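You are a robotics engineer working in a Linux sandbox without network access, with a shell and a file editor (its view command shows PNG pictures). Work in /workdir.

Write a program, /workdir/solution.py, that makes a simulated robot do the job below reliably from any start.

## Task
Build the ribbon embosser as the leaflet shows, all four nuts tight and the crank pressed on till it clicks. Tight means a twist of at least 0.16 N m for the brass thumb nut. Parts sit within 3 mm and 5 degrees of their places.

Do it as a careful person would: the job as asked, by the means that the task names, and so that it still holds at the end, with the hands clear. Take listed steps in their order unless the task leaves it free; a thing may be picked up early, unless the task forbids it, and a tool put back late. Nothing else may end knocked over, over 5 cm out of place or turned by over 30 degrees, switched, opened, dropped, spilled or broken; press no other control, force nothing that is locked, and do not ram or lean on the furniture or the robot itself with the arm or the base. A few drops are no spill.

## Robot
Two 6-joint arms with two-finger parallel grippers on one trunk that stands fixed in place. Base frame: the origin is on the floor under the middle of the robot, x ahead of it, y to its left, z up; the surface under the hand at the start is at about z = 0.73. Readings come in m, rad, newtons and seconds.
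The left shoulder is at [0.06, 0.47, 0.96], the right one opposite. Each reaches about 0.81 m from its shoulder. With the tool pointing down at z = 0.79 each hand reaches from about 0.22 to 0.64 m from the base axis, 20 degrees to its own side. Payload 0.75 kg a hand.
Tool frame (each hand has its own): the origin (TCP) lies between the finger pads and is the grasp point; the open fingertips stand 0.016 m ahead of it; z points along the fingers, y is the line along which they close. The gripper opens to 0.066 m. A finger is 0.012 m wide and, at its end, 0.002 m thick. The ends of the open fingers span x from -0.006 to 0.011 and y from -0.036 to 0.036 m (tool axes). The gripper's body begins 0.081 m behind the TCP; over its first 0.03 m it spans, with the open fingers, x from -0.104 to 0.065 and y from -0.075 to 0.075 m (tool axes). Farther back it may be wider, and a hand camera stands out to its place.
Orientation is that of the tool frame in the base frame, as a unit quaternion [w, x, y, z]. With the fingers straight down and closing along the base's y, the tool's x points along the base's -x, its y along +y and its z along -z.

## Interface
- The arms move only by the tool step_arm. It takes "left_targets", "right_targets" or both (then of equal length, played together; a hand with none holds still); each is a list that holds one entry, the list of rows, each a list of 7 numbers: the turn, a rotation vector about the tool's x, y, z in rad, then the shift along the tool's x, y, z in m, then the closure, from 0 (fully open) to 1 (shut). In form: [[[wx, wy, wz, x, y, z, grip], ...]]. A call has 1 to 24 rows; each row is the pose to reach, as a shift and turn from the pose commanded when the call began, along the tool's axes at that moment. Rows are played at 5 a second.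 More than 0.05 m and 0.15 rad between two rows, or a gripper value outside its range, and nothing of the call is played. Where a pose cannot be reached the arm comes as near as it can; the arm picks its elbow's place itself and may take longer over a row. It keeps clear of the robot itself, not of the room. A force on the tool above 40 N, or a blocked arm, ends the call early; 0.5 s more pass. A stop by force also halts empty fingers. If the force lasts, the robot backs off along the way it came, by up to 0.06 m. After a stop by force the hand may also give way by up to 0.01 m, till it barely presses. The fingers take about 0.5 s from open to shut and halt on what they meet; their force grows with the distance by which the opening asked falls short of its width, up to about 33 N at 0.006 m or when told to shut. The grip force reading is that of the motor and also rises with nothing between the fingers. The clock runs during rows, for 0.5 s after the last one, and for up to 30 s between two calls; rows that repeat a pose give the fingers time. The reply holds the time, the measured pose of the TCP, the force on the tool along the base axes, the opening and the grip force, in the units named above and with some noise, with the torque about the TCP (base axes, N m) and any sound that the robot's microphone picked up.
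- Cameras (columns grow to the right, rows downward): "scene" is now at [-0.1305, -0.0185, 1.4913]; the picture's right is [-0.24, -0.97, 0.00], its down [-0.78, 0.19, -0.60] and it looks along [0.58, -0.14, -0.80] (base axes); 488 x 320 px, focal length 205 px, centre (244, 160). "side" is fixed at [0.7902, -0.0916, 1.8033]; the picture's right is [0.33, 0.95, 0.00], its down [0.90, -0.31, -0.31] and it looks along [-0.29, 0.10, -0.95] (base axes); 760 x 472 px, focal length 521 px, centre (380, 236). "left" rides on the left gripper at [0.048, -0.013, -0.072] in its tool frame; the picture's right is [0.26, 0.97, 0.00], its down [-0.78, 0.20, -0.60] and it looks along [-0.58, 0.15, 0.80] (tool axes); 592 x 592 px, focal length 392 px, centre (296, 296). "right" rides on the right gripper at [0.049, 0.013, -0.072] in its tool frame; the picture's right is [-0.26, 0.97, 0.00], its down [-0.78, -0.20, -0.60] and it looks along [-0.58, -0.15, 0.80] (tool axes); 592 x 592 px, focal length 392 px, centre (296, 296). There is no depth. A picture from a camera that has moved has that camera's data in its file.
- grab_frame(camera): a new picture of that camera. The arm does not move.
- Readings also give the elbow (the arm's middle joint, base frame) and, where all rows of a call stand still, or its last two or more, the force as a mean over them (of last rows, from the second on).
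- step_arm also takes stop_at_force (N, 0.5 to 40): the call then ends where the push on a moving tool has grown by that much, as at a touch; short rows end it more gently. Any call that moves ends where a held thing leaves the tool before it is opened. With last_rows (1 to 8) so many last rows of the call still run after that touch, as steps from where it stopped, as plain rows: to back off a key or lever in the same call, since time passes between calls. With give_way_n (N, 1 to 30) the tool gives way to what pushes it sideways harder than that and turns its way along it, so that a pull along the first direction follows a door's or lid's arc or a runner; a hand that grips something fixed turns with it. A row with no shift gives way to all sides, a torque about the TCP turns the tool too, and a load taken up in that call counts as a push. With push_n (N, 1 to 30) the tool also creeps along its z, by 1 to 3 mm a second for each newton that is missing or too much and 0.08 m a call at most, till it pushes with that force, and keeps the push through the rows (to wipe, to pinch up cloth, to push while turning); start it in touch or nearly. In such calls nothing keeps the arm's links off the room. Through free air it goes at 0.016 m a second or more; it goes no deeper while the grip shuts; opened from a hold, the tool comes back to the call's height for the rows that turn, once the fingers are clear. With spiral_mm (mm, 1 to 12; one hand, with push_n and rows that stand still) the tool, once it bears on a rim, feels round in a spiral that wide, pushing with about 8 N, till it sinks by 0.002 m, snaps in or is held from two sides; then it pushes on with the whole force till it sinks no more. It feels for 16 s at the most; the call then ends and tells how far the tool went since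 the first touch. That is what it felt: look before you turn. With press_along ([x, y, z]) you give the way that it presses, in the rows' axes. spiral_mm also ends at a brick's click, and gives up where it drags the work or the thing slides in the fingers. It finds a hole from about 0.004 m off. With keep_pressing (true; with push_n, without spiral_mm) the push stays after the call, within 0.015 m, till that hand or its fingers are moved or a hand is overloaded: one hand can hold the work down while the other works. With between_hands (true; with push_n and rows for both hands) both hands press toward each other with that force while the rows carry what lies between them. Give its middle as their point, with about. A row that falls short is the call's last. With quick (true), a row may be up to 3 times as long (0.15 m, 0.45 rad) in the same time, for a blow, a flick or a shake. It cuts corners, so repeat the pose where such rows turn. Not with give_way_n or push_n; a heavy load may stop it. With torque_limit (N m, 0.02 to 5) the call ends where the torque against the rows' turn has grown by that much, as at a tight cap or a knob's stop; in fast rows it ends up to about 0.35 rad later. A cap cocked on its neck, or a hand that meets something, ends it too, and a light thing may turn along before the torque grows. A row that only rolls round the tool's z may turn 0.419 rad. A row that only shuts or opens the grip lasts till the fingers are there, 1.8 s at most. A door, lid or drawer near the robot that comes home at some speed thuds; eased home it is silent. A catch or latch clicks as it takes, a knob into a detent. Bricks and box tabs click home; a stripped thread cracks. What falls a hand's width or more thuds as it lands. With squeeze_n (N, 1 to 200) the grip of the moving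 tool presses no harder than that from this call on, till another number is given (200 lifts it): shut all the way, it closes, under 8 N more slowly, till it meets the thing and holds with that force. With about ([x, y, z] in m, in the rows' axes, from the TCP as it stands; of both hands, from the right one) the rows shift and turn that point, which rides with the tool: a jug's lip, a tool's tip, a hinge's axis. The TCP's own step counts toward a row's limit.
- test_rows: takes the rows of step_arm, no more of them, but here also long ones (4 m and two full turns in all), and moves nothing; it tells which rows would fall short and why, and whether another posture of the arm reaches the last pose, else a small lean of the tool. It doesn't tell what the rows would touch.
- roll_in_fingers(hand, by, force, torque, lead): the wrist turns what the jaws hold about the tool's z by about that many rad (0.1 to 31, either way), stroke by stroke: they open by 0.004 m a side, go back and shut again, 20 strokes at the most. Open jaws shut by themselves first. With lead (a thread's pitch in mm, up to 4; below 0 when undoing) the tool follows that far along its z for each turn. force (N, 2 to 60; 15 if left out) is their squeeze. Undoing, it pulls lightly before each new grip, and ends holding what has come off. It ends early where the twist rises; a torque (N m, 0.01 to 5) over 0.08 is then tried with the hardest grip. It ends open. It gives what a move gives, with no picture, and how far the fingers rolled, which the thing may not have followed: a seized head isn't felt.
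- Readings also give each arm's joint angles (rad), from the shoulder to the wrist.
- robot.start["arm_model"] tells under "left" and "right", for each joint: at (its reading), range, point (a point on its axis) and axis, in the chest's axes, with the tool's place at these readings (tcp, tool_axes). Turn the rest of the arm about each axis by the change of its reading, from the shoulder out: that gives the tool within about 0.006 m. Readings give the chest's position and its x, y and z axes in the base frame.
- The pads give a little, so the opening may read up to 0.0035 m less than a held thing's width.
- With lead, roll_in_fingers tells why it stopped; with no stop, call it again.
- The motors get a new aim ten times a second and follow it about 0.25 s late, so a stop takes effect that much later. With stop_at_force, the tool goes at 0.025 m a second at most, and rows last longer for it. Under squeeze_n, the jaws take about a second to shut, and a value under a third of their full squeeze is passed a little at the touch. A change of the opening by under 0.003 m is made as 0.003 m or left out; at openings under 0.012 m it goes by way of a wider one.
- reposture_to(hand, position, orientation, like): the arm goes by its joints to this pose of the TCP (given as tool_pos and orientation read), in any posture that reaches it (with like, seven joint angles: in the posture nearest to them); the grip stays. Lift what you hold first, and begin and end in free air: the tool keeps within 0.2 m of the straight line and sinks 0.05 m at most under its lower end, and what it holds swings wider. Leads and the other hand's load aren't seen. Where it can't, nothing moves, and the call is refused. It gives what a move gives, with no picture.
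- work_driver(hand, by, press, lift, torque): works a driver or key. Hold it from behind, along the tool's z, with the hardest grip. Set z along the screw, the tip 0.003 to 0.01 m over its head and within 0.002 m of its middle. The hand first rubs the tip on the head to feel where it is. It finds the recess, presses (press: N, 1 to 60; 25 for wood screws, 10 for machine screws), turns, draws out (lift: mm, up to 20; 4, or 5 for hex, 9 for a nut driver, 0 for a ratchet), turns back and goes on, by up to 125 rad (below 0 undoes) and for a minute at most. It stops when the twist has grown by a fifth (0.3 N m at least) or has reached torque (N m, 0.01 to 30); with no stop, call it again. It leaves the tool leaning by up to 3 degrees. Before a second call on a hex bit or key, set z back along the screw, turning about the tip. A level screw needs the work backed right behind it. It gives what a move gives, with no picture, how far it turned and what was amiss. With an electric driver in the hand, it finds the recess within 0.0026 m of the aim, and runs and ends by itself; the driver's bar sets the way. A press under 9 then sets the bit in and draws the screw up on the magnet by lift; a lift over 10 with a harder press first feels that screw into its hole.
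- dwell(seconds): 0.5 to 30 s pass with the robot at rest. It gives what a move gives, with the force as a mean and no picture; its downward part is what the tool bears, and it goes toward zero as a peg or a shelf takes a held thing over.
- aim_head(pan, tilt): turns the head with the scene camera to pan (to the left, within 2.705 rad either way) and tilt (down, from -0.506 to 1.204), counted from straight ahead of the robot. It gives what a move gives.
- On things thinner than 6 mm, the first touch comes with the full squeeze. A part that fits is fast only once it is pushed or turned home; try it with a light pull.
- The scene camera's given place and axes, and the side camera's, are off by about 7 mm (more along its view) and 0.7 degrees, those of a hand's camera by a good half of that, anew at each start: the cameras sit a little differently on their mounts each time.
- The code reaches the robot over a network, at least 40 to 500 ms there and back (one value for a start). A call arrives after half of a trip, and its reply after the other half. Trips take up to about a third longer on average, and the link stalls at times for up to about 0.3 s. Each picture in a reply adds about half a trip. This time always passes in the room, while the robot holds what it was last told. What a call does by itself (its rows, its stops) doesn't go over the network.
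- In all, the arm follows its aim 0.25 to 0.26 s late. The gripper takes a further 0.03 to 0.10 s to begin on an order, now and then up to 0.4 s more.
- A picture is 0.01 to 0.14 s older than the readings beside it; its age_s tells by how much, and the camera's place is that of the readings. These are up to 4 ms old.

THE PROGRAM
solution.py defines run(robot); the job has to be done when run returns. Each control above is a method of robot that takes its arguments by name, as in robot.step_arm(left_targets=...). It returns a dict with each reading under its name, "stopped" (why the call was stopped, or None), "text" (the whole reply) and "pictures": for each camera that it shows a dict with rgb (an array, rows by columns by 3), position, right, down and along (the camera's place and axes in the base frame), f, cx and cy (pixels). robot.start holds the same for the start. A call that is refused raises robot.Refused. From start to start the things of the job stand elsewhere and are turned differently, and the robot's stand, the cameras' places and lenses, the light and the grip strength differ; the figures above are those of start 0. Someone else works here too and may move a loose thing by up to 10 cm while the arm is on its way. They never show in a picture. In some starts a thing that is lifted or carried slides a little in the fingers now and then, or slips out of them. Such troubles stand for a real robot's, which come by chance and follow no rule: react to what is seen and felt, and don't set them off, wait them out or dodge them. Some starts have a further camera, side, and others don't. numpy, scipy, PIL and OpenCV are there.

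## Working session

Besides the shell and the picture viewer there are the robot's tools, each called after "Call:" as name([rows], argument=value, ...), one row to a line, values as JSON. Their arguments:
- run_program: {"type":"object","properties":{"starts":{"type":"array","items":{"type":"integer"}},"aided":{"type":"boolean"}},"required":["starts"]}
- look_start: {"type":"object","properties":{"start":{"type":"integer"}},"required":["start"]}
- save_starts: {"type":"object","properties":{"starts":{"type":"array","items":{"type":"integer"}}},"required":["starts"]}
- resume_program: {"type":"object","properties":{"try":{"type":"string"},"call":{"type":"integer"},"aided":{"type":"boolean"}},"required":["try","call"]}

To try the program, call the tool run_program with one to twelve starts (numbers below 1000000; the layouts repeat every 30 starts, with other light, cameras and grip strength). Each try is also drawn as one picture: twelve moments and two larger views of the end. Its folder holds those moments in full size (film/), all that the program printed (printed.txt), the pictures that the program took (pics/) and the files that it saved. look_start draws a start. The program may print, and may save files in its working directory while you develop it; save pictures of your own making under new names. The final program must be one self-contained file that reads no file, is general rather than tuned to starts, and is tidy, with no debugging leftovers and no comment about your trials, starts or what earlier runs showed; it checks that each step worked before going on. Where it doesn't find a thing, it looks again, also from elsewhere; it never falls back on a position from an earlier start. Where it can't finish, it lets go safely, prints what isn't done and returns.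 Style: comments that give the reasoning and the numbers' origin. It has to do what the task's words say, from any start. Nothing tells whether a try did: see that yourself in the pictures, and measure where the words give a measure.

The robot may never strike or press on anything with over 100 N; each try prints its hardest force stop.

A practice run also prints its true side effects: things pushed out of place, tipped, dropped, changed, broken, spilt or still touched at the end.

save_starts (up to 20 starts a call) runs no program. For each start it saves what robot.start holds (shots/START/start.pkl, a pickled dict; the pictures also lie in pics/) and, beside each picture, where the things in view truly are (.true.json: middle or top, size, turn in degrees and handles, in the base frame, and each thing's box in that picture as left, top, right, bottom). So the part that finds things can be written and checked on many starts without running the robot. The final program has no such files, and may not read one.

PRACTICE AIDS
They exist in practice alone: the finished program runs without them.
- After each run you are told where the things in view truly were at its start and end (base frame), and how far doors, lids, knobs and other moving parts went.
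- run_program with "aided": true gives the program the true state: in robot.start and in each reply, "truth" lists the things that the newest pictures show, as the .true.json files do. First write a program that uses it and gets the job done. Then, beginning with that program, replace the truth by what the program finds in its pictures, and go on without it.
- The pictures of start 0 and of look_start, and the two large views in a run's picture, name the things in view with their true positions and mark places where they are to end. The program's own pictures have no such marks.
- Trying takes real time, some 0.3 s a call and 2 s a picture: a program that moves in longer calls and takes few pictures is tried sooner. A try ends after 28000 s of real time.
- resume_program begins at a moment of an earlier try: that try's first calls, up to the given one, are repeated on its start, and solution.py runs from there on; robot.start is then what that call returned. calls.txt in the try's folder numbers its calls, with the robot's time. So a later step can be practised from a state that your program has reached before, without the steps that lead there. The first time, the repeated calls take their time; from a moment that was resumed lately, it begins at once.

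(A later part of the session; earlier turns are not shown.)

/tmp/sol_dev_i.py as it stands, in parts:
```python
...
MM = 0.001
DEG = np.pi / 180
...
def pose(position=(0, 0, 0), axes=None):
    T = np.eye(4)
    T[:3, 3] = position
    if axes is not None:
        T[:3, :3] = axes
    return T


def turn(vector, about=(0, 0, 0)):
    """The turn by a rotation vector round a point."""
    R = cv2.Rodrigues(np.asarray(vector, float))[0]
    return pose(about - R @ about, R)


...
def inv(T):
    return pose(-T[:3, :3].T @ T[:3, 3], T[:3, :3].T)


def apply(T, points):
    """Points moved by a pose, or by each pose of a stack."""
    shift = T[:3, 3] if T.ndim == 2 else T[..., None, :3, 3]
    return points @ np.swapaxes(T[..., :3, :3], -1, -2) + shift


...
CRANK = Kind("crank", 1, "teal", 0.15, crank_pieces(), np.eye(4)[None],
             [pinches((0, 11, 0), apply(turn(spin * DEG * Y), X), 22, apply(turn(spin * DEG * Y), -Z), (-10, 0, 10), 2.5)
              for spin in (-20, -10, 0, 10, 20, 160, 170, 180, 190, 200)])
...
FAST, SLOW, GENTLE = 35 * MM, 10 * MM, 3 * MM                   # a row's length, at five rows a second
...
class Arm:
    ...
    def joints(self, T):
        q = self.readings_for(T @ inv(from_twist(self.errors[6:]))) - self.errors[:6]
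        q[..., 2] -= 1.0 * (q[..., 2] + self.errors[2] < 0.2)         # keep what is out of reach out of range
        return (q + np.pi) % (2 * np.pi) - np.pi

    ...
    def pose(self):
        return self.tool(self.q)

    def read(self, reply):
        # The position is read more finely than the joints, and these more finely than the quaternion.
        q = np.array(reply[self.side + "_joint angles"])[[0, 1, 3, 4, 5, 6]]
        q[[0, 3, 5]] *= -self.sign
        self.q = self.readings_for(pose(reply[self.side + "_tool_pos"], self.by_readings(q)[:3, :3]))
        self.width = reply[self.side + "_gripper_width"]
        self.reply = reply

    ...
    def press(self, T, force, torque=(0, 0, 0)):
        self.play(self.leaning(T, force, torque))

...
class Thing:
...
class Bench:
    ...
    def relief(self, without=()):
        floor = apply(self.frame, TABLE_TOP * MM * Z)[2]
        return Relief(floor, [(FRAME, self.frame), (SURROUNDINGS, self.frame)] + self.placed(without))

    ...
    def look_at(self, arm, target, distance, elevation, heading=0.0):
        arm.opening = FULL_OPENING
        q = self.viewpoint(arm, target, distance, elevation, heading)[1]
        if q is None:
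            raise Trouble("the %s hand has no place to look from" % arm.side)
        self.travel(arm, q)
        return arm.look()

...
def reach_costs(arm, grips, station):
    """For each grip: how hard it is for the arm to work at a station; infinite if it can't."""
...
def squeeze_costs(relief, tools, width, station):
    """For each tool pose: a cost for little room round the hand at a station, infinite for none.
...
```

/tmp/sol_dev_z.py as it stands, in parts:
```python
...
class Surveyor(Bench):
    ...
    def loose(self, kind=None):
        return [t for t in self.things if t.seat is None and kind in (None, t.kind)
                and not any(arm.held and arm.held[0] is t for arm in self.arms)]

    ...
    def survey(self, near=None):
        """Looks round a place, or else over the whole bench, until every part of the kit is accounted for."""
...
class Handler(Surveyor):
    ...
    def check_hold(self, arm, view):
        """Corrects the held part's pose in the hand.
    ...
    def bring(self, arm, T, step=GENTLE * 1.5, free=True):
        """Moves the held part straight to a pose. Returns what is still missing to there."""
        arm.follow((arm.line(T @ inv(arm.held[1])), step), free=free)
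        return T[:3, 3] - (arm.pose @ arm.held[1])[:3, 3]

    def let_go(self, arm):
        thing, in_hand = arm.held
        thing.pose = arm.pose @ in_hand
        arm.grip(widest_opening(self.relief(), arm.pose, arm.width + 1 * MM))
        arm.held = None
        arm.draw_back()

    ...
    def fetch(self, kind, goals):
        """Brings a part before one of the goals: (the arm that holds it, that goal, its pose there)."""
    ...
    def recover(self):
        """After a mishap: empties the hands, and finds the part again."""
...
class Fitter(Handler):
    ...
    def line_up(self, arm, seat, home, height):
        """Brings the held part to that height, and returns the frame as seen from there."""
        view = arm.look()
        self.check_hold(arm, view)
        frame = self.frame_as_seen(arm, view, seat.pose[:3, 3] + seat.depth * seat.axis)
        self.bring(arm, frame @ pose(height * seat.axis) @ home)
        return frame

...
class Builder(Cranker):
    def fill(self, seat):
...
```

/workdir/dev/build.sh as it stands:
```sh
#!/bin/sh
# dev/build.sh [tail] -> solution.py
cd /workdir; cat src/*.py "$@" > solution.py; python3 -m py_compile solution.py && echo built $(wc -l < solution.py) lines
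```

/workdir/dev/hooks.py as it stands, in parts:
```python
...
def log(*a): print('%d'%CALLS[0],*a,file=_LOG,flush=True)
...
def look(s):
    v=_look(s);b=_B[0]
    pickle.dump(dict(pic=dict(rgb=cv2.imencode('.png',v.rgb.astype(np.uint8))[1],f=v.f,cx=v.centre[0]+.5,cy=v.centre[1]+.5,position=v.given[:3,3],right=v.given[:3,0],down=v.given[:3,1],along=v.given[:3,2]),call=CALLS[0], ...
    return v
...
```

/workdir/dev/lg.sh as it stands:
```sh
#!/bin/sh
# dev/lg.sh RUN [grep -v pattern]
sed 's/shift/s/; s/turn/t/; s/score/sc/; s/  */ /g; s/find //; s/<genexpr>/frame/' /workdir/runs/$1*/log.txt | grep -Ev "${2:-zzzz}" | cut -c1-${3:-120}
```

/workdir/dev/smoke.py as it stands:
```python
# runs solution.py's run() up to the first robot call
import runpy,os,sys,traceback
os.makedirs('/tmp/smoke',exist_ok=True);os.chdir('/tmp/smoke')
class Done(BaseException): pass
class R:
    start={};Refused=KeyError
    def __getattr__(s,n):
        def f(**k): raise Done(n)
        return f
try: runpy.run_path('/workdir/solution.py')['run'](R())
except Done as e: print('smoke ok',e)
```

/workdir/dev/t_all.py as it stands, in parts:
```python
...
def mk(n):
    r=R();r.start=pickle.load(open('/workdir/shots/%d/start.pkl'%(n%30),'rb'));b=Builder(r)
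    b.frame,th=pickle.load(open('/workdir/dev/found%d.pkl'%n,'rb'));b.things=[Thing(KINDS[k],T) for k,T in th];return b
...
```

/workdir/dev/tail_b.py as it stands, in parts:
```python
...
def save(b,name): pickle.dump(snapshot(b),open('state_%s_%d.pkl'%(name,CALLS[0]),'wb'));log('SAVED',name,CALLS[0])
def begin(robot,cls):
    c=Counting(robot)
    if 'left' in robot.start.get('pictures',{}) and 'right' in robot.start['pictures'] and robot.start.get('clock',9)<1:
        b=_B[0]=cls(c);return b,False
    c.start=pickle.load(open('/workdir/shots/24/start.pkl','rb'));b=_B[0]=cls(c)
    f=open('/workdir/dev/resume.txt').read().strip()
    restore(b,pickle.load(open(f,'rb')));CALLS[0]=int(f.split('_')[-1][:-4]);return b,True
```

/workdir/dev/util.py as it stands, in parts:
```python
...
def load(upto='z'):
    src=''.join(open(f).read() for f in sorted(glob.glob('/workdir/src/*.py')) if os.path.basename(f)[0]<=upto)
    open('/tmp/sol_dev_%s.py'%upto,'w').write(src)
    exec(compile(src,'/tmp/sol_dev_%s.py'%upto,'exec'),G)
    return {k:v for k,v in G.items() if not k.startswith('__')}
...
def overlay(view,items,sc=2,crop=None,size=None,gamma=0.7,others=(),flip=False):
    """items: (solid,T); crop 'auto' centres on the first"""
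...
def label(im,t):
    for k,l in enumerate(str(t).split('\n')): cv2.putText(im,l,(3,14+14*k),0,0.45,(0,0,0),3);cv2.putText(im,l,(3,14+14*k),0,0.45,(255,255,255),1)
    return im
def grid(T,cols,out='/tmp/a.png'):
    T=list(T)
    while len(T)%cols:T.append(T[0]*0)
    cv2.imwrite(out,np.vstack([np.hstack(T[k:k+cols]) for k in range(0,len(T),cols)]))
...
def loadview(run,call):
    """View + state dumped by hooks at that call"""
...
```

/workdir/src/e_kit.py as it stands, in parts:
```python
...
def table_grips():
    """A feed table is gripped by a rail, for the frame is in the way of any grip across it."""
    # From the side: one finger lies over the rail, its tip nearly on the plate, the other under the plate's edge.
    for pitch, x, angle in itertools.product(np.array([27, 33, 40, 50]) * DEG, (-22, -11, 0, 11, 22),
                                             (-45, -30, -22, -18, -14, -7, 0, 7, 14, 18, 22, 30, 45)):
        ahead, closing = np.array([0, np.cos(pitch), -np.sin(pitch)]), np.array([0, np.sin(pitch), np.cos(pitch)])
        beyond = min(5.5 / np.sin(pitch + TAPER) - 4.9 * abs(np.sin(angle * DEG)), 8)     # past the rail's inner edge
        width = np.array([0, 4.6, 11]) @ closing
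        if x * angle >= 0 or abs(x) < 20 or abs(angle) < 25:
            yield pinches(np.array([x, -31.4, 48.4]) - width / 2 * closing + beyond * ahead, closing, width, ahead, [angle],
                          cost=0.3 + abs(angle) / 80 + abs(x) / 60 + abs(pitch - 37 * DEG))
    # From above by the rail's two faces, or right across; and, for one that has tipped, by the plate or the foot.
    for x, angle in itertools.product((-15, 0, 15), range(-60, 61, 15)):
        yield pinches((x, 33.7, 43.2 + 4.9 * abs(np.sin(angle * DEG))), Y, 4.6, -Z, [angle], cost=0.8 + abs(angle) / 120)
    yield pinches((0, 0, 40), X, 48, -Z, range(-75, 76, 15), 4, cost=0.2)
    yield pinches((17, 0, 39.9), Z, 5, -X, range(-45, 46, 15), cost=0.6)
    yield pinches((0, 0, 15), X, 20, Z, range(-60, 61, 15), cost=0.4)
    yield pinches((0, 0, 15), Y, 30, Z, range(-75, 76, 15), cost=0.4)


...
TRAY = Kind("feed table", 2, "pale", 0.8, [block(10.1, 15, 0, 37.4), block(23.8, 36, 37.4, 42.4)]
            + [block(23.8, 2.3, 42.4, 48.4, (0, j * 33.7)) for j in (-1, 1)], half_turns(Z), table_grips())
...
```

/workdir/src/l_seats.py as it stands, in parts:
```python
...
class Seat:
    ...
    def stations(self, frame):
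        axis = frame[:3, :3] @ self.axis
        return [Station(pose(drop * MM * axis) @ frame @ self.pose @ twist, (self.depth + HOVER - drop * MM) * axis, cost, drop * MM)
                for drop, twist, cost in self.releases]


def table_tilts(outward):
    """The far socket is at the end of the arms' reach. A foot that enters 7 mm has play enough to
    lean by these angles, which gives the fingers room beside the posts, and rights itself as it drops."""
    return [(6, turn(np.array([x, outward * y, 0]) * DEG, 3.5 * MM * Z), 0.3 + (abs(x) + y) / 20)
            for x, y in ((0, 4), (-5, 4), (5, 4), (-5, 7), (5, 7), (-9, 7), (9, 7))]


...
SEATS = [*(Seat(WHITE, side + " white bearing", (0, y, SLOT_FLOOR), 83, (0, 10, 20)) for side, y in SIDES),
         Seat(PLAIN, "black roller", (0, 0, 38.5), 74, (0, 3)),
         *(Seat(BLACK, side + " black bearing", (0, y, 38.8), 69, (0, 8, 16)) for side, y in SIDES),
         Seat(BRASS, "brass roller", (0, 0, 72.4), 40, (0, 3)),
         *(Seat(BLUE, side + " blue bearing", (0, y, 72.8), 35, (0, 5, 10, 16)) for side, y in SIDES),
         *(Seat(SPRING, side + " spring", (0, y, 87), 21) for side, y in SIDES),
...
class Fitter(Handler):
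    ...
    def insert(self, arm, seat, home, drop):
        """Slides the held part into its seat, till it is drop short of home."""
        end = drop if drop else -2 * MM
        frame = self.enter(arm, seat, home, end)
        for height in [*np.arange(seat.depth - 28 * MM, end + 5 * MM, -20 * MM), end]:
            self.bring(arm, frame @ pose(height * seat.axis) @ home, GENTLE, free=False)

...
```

```bash
cd /workdir; export OMP_NUM_THREADS=1; python3 - <<'E'
def sub(f,a,b,n=1):
    s=open(f).read(); assert a in s,(f,a); open(f,'w').write(s.replace(a,b,n))
f='src/l_seats.py'
sub(f,'''    return [(6, turn(np.array([x, outward * y, 0]) * DEG, 3.5 * MM * Z), 0.3 + (abs(x) + y) / 20)
            for x, y in ((0, 4), (-5, 4), (5, 4), (-5, 7), (5, 7), (-9, 7), (9, 7))]''','''    return [(6.5, turn(x * DEG * X) @ turn(outward * y * DEG * Y), 0.2 + (abs(x) + y) / 30)
            for x, y in ((0, 5), (-7, 6), (7, 6), (-12, 6), (12, 6), (-16, 6), (16, 6))]''')
sub('src/e_kit.py',"np.array([27, 33, 40, 50]) * DEG, (-22, -11, 0, 11, 22),\n                                             (-45, -30, -22, -18, -14, -7, 0, 7, 14, 18, 22, 30, 45)","np.array([28, 34, 40, 48]) * DEG, (-22, -11, 0, 11, 22),\n                                             (-45, -30, -22, -19, -16, -13, -7, 0, 7, 13, 16, 19, 22, 30, 45)")
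E
cat > /tmp/t1.py <<'E'
import sys;sys.path.insert(0,'/workdir/dev')
from t_all import *
for n,e1 in ((137,0),(137,-0.02),(137,0.02),(103,-0.02),(22,-0.02),(170,0),(66,0)):
    b=mk(n)
    for a in b.arms: a.errors[1]=e1
    b.things=[Thing(s.kind,None) for s in SEATS[:16]]
    for t,s in zip(b.things,SEATS): t.seat=s.pose
    rel=b.relief()
    goals=SEATS[16].stations(b.frame);print(n,e1,b.frame[:3,3]*1e3)
    for k,st in enumerate(goals):
        for a in b.arms:
            c=reach_costs(a,TRAY.grips,st);ok=[]
            for g,sy in np.argwhere(np.isfinite(c)):
                e=squeeze_costs(rel,st.pose@TRAY.grips[g,[sy]],TRAY.widths[g],st)[0]
                if np.isfinite(e): ok.append((round(float(c[g,sy]+e+st.cost+TRAY.grip_costs[g]),2),int(g),round(float(a.joints(st.pose@TRAY.grips[g,sy])[1]),3)))
            if ok and (k<3 or n!=66): print('   ',k,a.side,len(ok),sorted(ok)[:2])
E
python3 /tmp/t1.py
```

```text
137 0 [553.82  -4.41 741.17]
    4 right 1 [(3.3, 404, 1.188)]
    5 left 2 [(3.56, 307, 1.189), (4.01, 165, 1.212)]
    6 right 3 [(3.39, 263, 1.2), (3.7, 404, 1.201)]
    7 left 4 [(3.27, 331, 1.2), (3.56, 309, 1.17)]
    8 right 5 [(3.29, 378, 1.17), (3.41, 544, 1.151)]
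137 -0.02 [553.82  -4.41 741.17]
    4 right 1 [(3.61, 404, 1.208)]
    5 left 1 [(3.88, 307, 1.209)]
    7 left 3 [(3.63, 331, 1.22), (3.8, 309, 1.19)]
    8 right 4 [(3.53, 378, 1.19), (3.58, 544, 1.171)]
137 0.02 [553.82  -4.41 741.17]
    3 left 2 [(3.77, 305, 1.209), (3.88, 163, 1.216)]
    4 right 1 [(3.07, 404, 1.168)]
    5 left 5 [(3.33, 307, 1.169), (3.67, 305, 1.218)]
    6 right 3 [(3.11, 263, 1.18), (3.42, 404, 1.181)]
    7 left 6 [(2.99, 331, 1.18), (3.33, 307, 1.188)]
    8 right 5 [(3.13, 378, 1.15), (3.26, 405, 1.176)]
103 -0.02 [560.   -46.11 740.13]
    6 right 4 [(3.34, 546, 1.169), (3.55, 263, 1.193)]
    8 right 6 [(3.31, 405, 1.19), (3.35, 544, 1.139)]
22 -0.02 [558.02  49.99 740.89]
    1 left 1 [(3.45, 159, 1.213)]
    2 left 1 [(3.08, 19, 1.184)]
    3 left 6 [(2.76, 303, 1.189), (3.06, 163, 1.161)]
    5 left 11 [(2.73, 163, 1.192), (2.83, 305, 1.164)]
    7 left 11 [(2.7, 331, 1.144), (2.71, 307, 1.15)]
170 0 [513.63 -46.7  740.32]
    0 left 1 [(3.46, 159, 1.219)]
    0 right 7 [(1.47, 268, 1.124), (1.73, 126, 1.149)]
    1 left 2 [(3.41, 17, 1.218), (3.44, 159, 1.21)]
    1 right 10 [(1.63, 268, 1.115), (1.78, 244, 1.197)]
    2 left 1 [(2.98, 19, 1.175)]
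    2 right 10 [(1.66, 242, 1.126), (1.89, 100, 1.143)]
    3 left 7 [(2.43, 161, 1.189), (2.65, 303, 1.18)]
    3 right 2 [(2.69, 411, 1.186), (3.07, 527, 1.168)]
    4 right 22 [(1.63, 384, 1.151), (1.93, 212, 1.121)]
    5 left 11 [(2.48, 163, 1.172), (2.58, 303, 1.189)]
    5 right 3 [(2.77, 269, 1.18), (2.8, 385, 1.144)]
    6 right 24 [(1.91, 526, 1.151), (2.07, 550, 1.082)]
    7 left 11 [(2.54, 305, 1.166), (2.64, 331, 1.125)]
    7 right 1 [(3.53, 269, 1.216)]
    8 right 20 [(2.22, 409, 1.113), (2.25, 550, 1.099)]
66 0 [459.63  -2.09 741.43]
    0 left 22 [(0.98, 181, 1.074), (1.25, 15, 1.043)]
    0 right 30 [(1.27, 360, 1.13), (1.31, 386, 1.024)]
    1 left 26 [(1.14, 181, 1.066), (1.41, 15, 1.033)]
    1 right 34 [(1.14, 244, 1.031), (1.41, 126, 1.003)]
    2 left 22 [(1.43, 41, 1.035), (1.66, 183, 1.017)]
    2 right 26 [(1.43, 100, 1.005), (1.63, 358, 1.138)]
```

```bash
cd /workdir; export OMP_NUM_THREADS=1; echo /workdir/runs/021_start24/state_s12_349.pkl > dev/resume.txt; ls runs/021_start24/state*; cat > dev/tail_x.py <<'E'
def crank_test(b):
    seat=SEATS[-1]
    arm,station,T=b.fetch(CRANK,seat.stations(b.frame));home=inv(b.frame)@T;thing=arm.held[0]
    b.line_up(arm,seat,home,seat.depth+8*MM);frame=b.line_up(arm,seat,home,seat.depth+4*MM)
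    for h in (2,-1,-4,-8): b.bring(arm,frame@pose((seat.depth+h*MM)*seat.axis)@home,GENTLE,free=False)
    b.check_hold(arm,arm.look())
    axis,goal=frame[:3,:3]@seat.axis,frame@home@inv(arm.held[1])
    for force in (3,6,9,12,15):
        h=(arm.pose[:3,3]-goal[:3,3])@axis;log('height',h*1e3)
        arm.press(pose(h*axis)@goal,-force*axis)
    arm.look()
    arm.press(arm.pose,0*axis);b.let_go(arm);b.robot.dwell(seconds=2);arm.look()
    b.look_at(arm,apply(b.frame,seat.pose[:3,3]),0.15,45*DEG,-0.7)
def run(robot):
    b,resumed=begin(robot,Builder)
    for a in b.arms: a.look()
    for t in b.loose(): t.votes=1
    b.survey();save(b,'surveyed')
    far=SEATS[16];far.releases=far.releases[-1:]
    for job in (lambda:b.fill(far),lambda:b.fill(SEATS[17]),lambda:crank_test(b)):
        try: job()
        except Trouble as e:
            print('TROUBLE',e);b.recover()
E
dev/build.sh dev/hooks.py dev/tail_b.py dev/tail_x.py; python3 dev/smoke.py 2>&1 | tail -3
```

```text
runs/021_start24/state_nut_360.pkl
runs/021_start24/state_nuton_370.pkl
runs/021_start24/state_s12_349.pkl
built 2080 lines
smoke ok grab_frame
```

Call:
resume_program(try="021_start24", call=349, aided=true)

```text
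start 24: the program crashed; ended at 889 s after 46 calls; force stops 0; side effects: em table is still touched; picture: runs/024_start24/film.png
truly, at the start (base frame, m): white lower bearing middle [0.294, 0.126, 0.746], turned -74.0 degrees; black middle bearing middle [0.361, -0.049, 0.756], turned 104.0 degrees; blue upper bearing middle [0.346, 0.025, 0.752], turned -138.0 degrees; red buffer spring middle [0.407, 0.151, 0.749], turned 23.0 degrees; bridge bar middle [0.312, -0.095, 0.744], turned -90.0 degrees; feed table middle [0.547, -0.205, 0.764], turned -90.0 degrees; white lower bearing middle [0.395, 0.269, 0.746], turned -162.0 degrees; black middle bearing middle [0.367, 0.19, 0.756], turned -18.0 degrees; blue upper bearing middle [0.303, 0.17, 0.752], turned -4.0 degrees; red buffer spring middle [0.274, -0.263, 0.749], turned -119.0 degrees; bridge bar middle [0.403, -0.184, 0.744], turned 157.0 degrees; feed table middle [0.591, -0.332, 0.764], turned -122.0 degrees; black plain roller middle [0.451, 0.162, 0.756], turned 0.0 degrees; brass pattern roller middle [0.536, 0.151, 0.756], turned 0.0 degrees; brass thumb nut middle [0.273, -0.189, 0.745], turned -67.0 degrees; brass thumb nut middle [0.361, -0.357, 0.745], turned 115.0 degrees
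truly, at the end (base frame, m): white lower bearing middle [0.457, -0.112, 0.772], turned 90.0 degrees; black middle bearing middle [0.457, -0.112, 0.796], turned 90.0 degrees; blue upper bearing middle [0.457, 0.012, 0.826], turned -90.0 degrees; red buffer spring middle [0.456, 0.012, 0.837], turned 180.0 degrees; bridge bar middle [0.456, -0.111, 0.853], turned 90.0 degrees; feed table middle [0.547, -0.205, 0.764], turned -90.0 degrees; white lower bearing middle [0.456, 0.012, 0.772], turned -90.0 degrees; black middle bearing middle [0.457, 0.012, 0.796], turned 90.0 degrees; blue upper bearing middle [0.457, -0.113, 0.826], turned -90.0 degrees; red buffer spring middle [0.457, -0.113, 0.837], turned -67.0 degrees; bridge bar middle [0.458, 0.013, 0.853], turned 90.0 degrees; feed table middle [0.59, -0.335, 0.777], turned -122.0 degrees; black plain roller middle [0.457, -0.05, 0.778], turned 0.0 degrees; brass pattern roller middle [0.457, -0.062, 0.812], turned 0.0 degrees; brass thumb nut middle [0.273, -0.189, 0.745], turned -67.0 degrees; brass thumb nut middle [0.361, -0.357, 0.745], turned 115.0 degrees
Traceback (most recent call last):
  File "solution.py", line 2078, in run
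    try: job()
         ~~~^^
  File "solution.py", line 2077, in <lambda>
    for job in (lambda:b.fill(far),lambda:b.fill(SEATS[17]),lambda:crank_test(b)):
                       ~~~~~~^^^^^
  File "solution.py", line 1938, in fill
    arm, station, T = self.fetch(seat.kind, seat.stations(self.frame))
                      ~~~~~~~~~~^^^^^^^^^^^^^^^^^^^^^^^^^^^^^^^^^^^^^^
  File "solution.py", line 2017, in new
    r=old(*a,**k);fn(r,*a,**k);return r
  File "solution.py", line 1692, in fetch
    self.take(arm, thing, number, symmetry)
    ~~~~~~~~~^^^^^^^^^^^^^^^^^^^^^^^^^^^^^^
  File "solution.py", line 1640, in take
    self.check_hold(arm, arm.look())
    ~~~~~~~~~~~~~~~^^^^^^^^^^^^^^^^^
  File "solution.py", line 1616, in check_hold
    fit = fits[fits[1].score > 1.15 * fits[0].score]
          ~~~~^^^^^^^^^^^^^^^^^^^^^^^^^^^^^^^^^^^^^^
TypeError: list indices must be integers or slices, not numpy.bool
```

```bash
cd /workdir; export OMP_NUM_THREADS=1; sed -i 's/fit = fits\[fits\[1\].score > 1.15 \* fits\[0\].score\]/fit = fits[1] if fits[1].score > 1.15 * fits[0].score else fits[0]/' src/k_handling.py; dev/lg.sh 024 zzz 400; cat > dev/sv.py <<'E'
# sv.py RUN call call ... : overlays of the state at those looks
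import sys;sys.path.insert(0,'/workdir/dev')
from util import *
globals().update(load('z'))
run=sys.argv[1];size=int(os.environ.get('S',400));T=[]
d=glob.glob('/workdir/runs/%s*'%run)[0]
allv=sorted(int(f[-8:-4]) for f in glob.glob(d+'/view*.pkl'))
calls=[]
for a in sys.argv[2:]:
    if '-' in a: lo,hi=map(int,a.split('-'));calls+=[c for c in allv if lo<=c<=hi]
    else: calls.append(max(c for c in allv if c<=int(a)))
for c in calls:
    v=loadview(d,c);items=[]
    if not os.environ.get('BARE'):
        if v.held: items.append((v.held[0].solid,v.held[1]))
        h=v.arm['held'][0] if v.arm['held'] else -1
        items+=[(t['kind'].solid,t['pose']) for k,t in enumerate(v.things) if t['seat'] is None and k!=h]
    z=int(os.environ.get('Z',0))
    crop=None if not z else (296-z,230-z,296+z,230+z)
    T.append(label(overlay(v,items,size=size,crop=crop,flip=bool(os.environ.get('F'))),'%d %s'%(c,v.d['side'][0])))
grid(T,min(len(T),int(os.environ.get('C',1600//size))))
E
S=500 python3 dev/sv.py 024 386-400
```

```text
383 SURVEY 19 [('feed ta', 91, -155, 28, 25), ('feed ta', 134, -282, 29, 15), ('thumb n', -184, -139, 5, 14), ('thumb n', -95, -308, 4, 15), ('crank', 2, -218, 9, 18), ('thumb n', -203, 19, 6, 13), ('thumb n', -82, -207, 4, 11)]
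383 SAVED surveyed 383
383 PLAN feed table [ 134.28 -281.94 28.96] right grip 576 goal 0
388 refit sc 0.64 n 368 s [-0.06 -0.14 -0.75] t [-0.04 -0.03 -0.12]
390 refit sc 0.57 n 398 s [-0.07 -0.2 0.15] t [ 0. -0.01 -0.01]
393 grip width 4.1 force 30.9 miss [-0.69 -0.94 -0.54] lean 1
395 check_hold sc 0.52 n 322 s [-0.14 -0.26 -0.22] t [0.06 0.04 0.33]
395 check_hold sc 0.60 n 321 s [-0.01 -0.34 -0.38] t [0.78 1.15 0.59]
```

View /tmp/a.png

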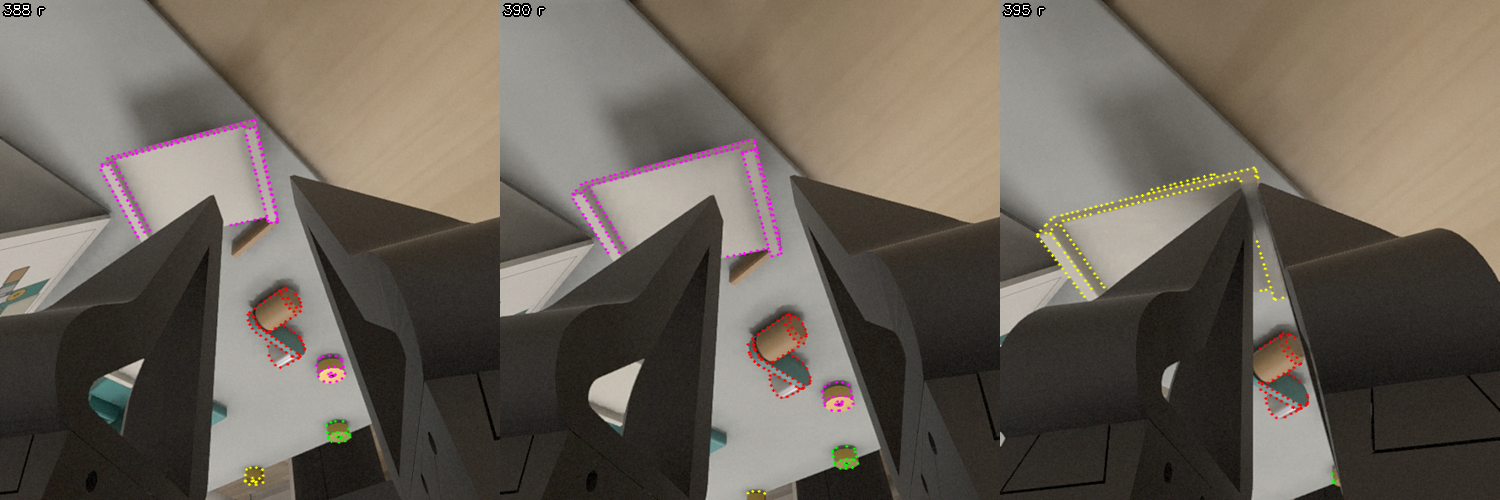

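```bash
cd /workdir; export OMP_NUM_THREADS=1; python3 - <<'E'
s=open('dev/tail_x.py').read()
s=s.replace("""    for t in b.loose(): t.votes=1
    b.survey();save(b,'surveyed')
""","""    b.things=[t for t in b.things if t.seat is not None]
    for t in pickle.load(open('/workdir/runs/024_start24/state_surveyed_383.pkl','rb'))['things']:
        if t['seat'] is None: b.things.append(Thing(globals()[t['kind']],t['pose']));b.things[-1].votes=3
""").replace("""    for job in (lambda:b.fill(far),""","""    def hard():
        for t in b.loose(TRAY): t.setbacks[:]=3;t.setbacks[[378,544,405]]=0
        try: b.fill(far)
        finally:
            for t in b.loose(TRAY): t.setbacks[:]=0
    for job in (hard,""")
open('dev/tail_x.py','w').write(s)
E
dev/build.sh dev/hooks.py dev/tail_b.py dev/tail_x.py
```

```text
built 2086 lines
```

Call:
resume_program(try="021_start24", call=349, aided=true)

```text
start 24: the program crashed; ended at 863 s after 65 calls; force stops 0; side effects: none; picture: runs/025_start24/film.png
truly, at the start (base frame, m): white lower bearing middle [0.294, 0.126, 0.746], turned -74.0 degrees; black middle bearing middle [0.361, -0.049, 0.756], turned 104.0 degrees; blue upper bearing middle [0.346, 0.025, 0.752], turned -138.0 degrees; red buffer spring middle [0.407, 0.151, 0.749], turned 23.0 degrees; bridge bar middle [0.312, -0.095, 0.744], turned -90.0 degrees; feed table middle [0.547, -0.205, 0.764], turned -90.0 degrees; white lower bearing middle [0.395, 0.269, 0.746], turned -162.0 degrees; black middle bearing middle [0.367, 0.19, 0.756], turned -18.0 degrees; blue upper bearing middle [0.303, 0.17, 0.752], turned -4.0 degrees; red buffer spring middle [0.274, -0.263, 0.749], turned -119.0 degrees; bridge bar middle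 [0.403, -0.184, 0.744], turned 157.0 degrees; feed table middle [0.591, -0.332, 0.764], turned -122.0 degrees; black plain roller middle [0.451, 0.162, 0.756], turned 0.0 degrees; brass pattern roller middle [0.536, 0.151, 0.756], turned 0.0 degrees; brass thumb nut middle [0.273, -0.189, 0.745], turned -67.0 degrees; brass thumb nut middle [0.361, -0.357, 0.745], turned 115.0 degrees
truly, at the end (base frame, m): blue upper bearing middle [0.457, 0.012, 0.826], turned -90.0 degrees; bridge bar middle [0.457, -0.111, 0.853], turned 90.0 degrees; feed table middle [0.546, -0.206, 0.764], turned -89.0 degrees; white lower bearing middle [0.456, 0.012, 0.772], turned -90.0 degrees; black middle bearing middle [0.457, 0.012, 0.796], turned 90.0 degrees; blue upper bearing middle [0.457, -0.113, 0.826], turned -90.0 degrees; bridge bar middle [0.458, 0.013, 0.853], turned 90.0 degrees; feed table middle [0.378, -0.047, 0.77], turned -92.0 degrees; black plain roller middle [0.457, -0.05, 0.778], turned 0.0 degrees; brass pattern roller middle [0.457, -0.062, 0.812], turned 0.0 degrees; brass thumb nut middle [0.273, -0.189, 0.745], turned -67.0 degrees; brass thumb nut middle [0.361, -0.357, 0.745], turned 115.0 degrees; brass thumb nut middle [0.254, -0.031, 0.745], turned -103.0 degrees; brass thumb nut middle [0.375, -0.257, 0.745], turned -33.0 degrees; embosser crank middle [0.453, -0.269, 0.75], turned 0.0 degrees; embosser frame middle [0.457, -0.05, 0.805], turned -90.0 degrees
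TROUBLE the feed table isn't seen in the fingers
Traceback (most recent call last):
  File "solution.py", line 2084, in run
    try: job()
         ~~~^^
  File "solution.py", line 2083, in <lambda>
    for job in (hard,lambda:b.fill(SEATS[17]),lambda:crank_test(b)):
                            ~~~~~~^^^^^^^^^^^
  File "solution.py", line 1953, in fill
    self.confirm(arm, thing, seat, seat.kind.nearest(seat.pose, home), station.drop)
    ~~~~~~~~~~~~^^^^^^^^^^^^^^^^^^^^^^^^^^^^^^^^^^^^^^^^^^^^^^^^^^^^^^^^^^^^^^^^^^^^
  File "solution.py", line 1833, in confirm
    fit = self.sight_in_seat(arm, view, thing, seat, home, drop + 8 * MM)
  File "solution.py", line 2017, in new
    r=old(*a,**k);fn(r,*a,**k);return r
  File "solution.py", line 1822, in sight_in_seat
    fit = max((find(view, thing.kind.solid, T, spread(T, 1.5 * MM, 2 * DEG), others)
  File "solution.py", line 1824, in <lambda>
    key=lambda fit: (fit.score - 0.2) * np.sqrt(fit.count))
                     ^^^^^^^^^
AttributeError: 'NoneType' object has no attribute 'score'
```

```bash
cd /workdir; export OMP_NUM_THREADS=1; grep -n "sight_in_seat' or" dev/hooks.py | cut -c1-400; dev/lg.sh 025 zzz 200;  S=400 python3 dev/sv.py 025 352-362 390-420
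```

```text
43:    if sys._getframe(2).f_code.co_name!='sight_in_seat' or sys._getframe(1).f_code.co_name=='frame_as_seen': log('  find %s score %.2f n %d shift %s turn %s'%(sys._getframe(1).f_code.co_name,f.score,f.count,(f.pose[:3,3]-guess[:3,3])*1e3,to_twist(e)[:3]/DEG));return f
351 PLAN feed table [ 90.79 -154.71 27.51] right grip 544 goal 0
353 refit sc 0.74 n 370 s [-0.4 0.31 0.23] t [-0.15 0.47 -0.1 ]
355 refit sc 0.66 n 420 s [-0.35 -0.19 0.34] t [0.02 0.05 0.18]
358 grip width 10.5 force 30.6 miss [ 0.45 0.49 -0.56] lean 46
360 check_hold sc 0.65 n 375 s [-0.81 -0.31 0.37] t [0.42 0.04 0.1 ]
360 check_hold sc 0.67 n 375 s [-0.67 -0.15 0.11] t [0.63 0.06 0.16]
361 FETCHED goal 0 drop 6.500000000000001 q [ 0.45 0.83 1.56 1.68 0.67 -0.73]
362 check_hold sc 0.06 n 373 s [-0.12 0.26 -0.15] t [-0.03 -0.01 0.04]
362 check_hold sc 0.06 n 371 s [ 0.1 0.39 -0.36] t [ 0.15 -0.26 1.19]
362 TROUBLE the feed table isn't seen in the fingers
363 bring [46.01 -0.2 35.9 ] miss [0.09 0.2 2.2 ] [10.5 5.6 -9.3]
372 SURVEY 19 [('feed ta', 91, -155, 27, 10), ('crank', 2, -219, 9, 17)]
372 PLAN feed table [ 135.11 -282.43 27.18] right grip 577 goal 1
375 refit sc 0.71 n 466 s [-1.48 0.43 0.06] t [0.11 0.09 0.46]
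377 refit sc 0.61 n 467 s [-0.05 0.06 0.28] t [ 0.01 0.03 -0. ]
381 grip width 4.1 force 31.2 miss [0.56 1.81 0.53] lean 1
383 check_hold sc 0.64 n 317 s [ 0.5 -0.14 1.28] t [-0.2 0.02 -0.06]
383 check_hold sc 0.59 n 321 s [ 0.48 -0.06 0.79] t [0.01 1.13 0.02]
385 FETCHED goal 1 drop 4.0 q [ 0.94 0.9 0.96 0.01 1.27 -2.2 ]
386 check_hold sc 0.55 n 327 s [-0.09 0.1 -1.14] t [0.24 0.15 0.07]
386 check_hold sc 0.61 n 325 s [ 0.25 0.09 -0.45] t [0.19 3.27 0.17]
386 frame_as_seen sc 0.46 n 166 s [-0.65 -0.04 0.24] t [-0.01 0.03 0.02]
388 check_hold sc 0.52 n 331 s [-0.67 -0.1 -0.3 ] t [ 0.07 -0.06 0.18]
388 check_hold sc 0.59 n 323 s [ 0.35 -0.04 0.75] t [0.23 3.14 0.15]
388 frame_as_seen sc 0.50 n 161 s [-0.67 -0.18 0.27] t [-0. 0.06 0.02]
390 bring [-45.08 -0.51 27.3 ] miss [-1.68 0.34 -0.92] [12.6 17.4 -3.4]
391 bring [-44.76 3.05 22.94] miss [-2.04 -3.21 -7.57] [1.4 3.4 9.8]
392 bring [-46.68 1.03 32.58] miss [-0.1 -1.21 -1.21] [ 2.9 2.4 -7.3]
393 bring [-45.18 2.17 29.26] miss [-1.6 -2.33 -2.89] [-1.2 -2.2 2.6]
394 bring [-45.18 3.94 22.86] miss [-1.62 -4.1 -7.5 ] [-1. -1.6 9. ]
395 bring [-46.68 0.89 31.65] miss [-0.09 -1.07 -0.28] [ 1.8 3.5 -8.1]
396 bring [-45.83 -0.17 27.64] miss [ 0.26 -0.01 -1.27] [ -8.1 -11.4 1.8]
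397 bring [-42.1 4.49 23.37] miss [-3.51 -4.64 -8. ] [-2. -1.8 8. ]
398 bring [-45.03 0.05 32.02] miss [-0.54 -0.22 -0.65] [ 0.6 1.8 -6.4]
399 bring [-47.4 -1.03 25.44] miss [-0.57 0.86 0.94] [-3.2 -3.6 2.4]
400 bring [-47.01 2.21 22.65] miss [-0.98 -2.38 -7.28] [ -8.6 -12.5 7.2]
401 bring [-47.67 0.85 41.21] miss [-0.29 -1.02 -2.84] [ 0.5 -0.5 -6.6]
402 check_hold sc 0.55 n 320 s [0.18 0.04 0.51] t [-0.07 0.08 -0.06]
402 check_hold sc 0.49 n 320 s [-0.06 0.08 0.28] t [ 0.26 -3.94 -0.4 ]
402 frame_as_seen sc 0.45 n 180 s [-0.64 -0.11 0.08] t [-0.01 0.07 0.02]
404 check_hold sc 0.56 n 322 s [-0.02 0.02 -0.24] t [-0.01 0.05 0.05]
404 check_hold sc 0.48 n 323 s [-0.38 0.02 -0.21] t [ 0.85 -5.97 -0.28]
404 frame_as_seen sc 0.47 n 165 s [-0.8 0.06 0.18] t [-0.02 0.05 0.02]
406 bring [-45.51 -0.38 26.43] miss [-1.39 0.44 -0.14] [ -9.9 -14.6 0.6]
407 bring [-46.01 2.23 22.44] miss [-0.91 -2.17 -7.16] [-1.9 -1.3 10. ]
408 bring [-46.67 -0.83 32.21] miss [-0.22 0.89 -0.92] [ 1.1 2.4 -6.8]
409 bring [-45.84 1.24 26.59] miss [-1.06 0.02 -0.31] [-10.8 -15.5 0.1]
410 bring [-47.06 5.16 20.54] miss [ 0.13 -3.91 -5.26] [0.5 3.9 9.3]
411 bring [-50.15 5.54 17.99] miss [ 3.21 -5.51 -3.11] [-1.7 0.5 7.1]
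414 frame_as_seen sc 0.34 n 582 s [-0.8 0.02 -0.01] t [-0.01 0.02 -0.01]
```

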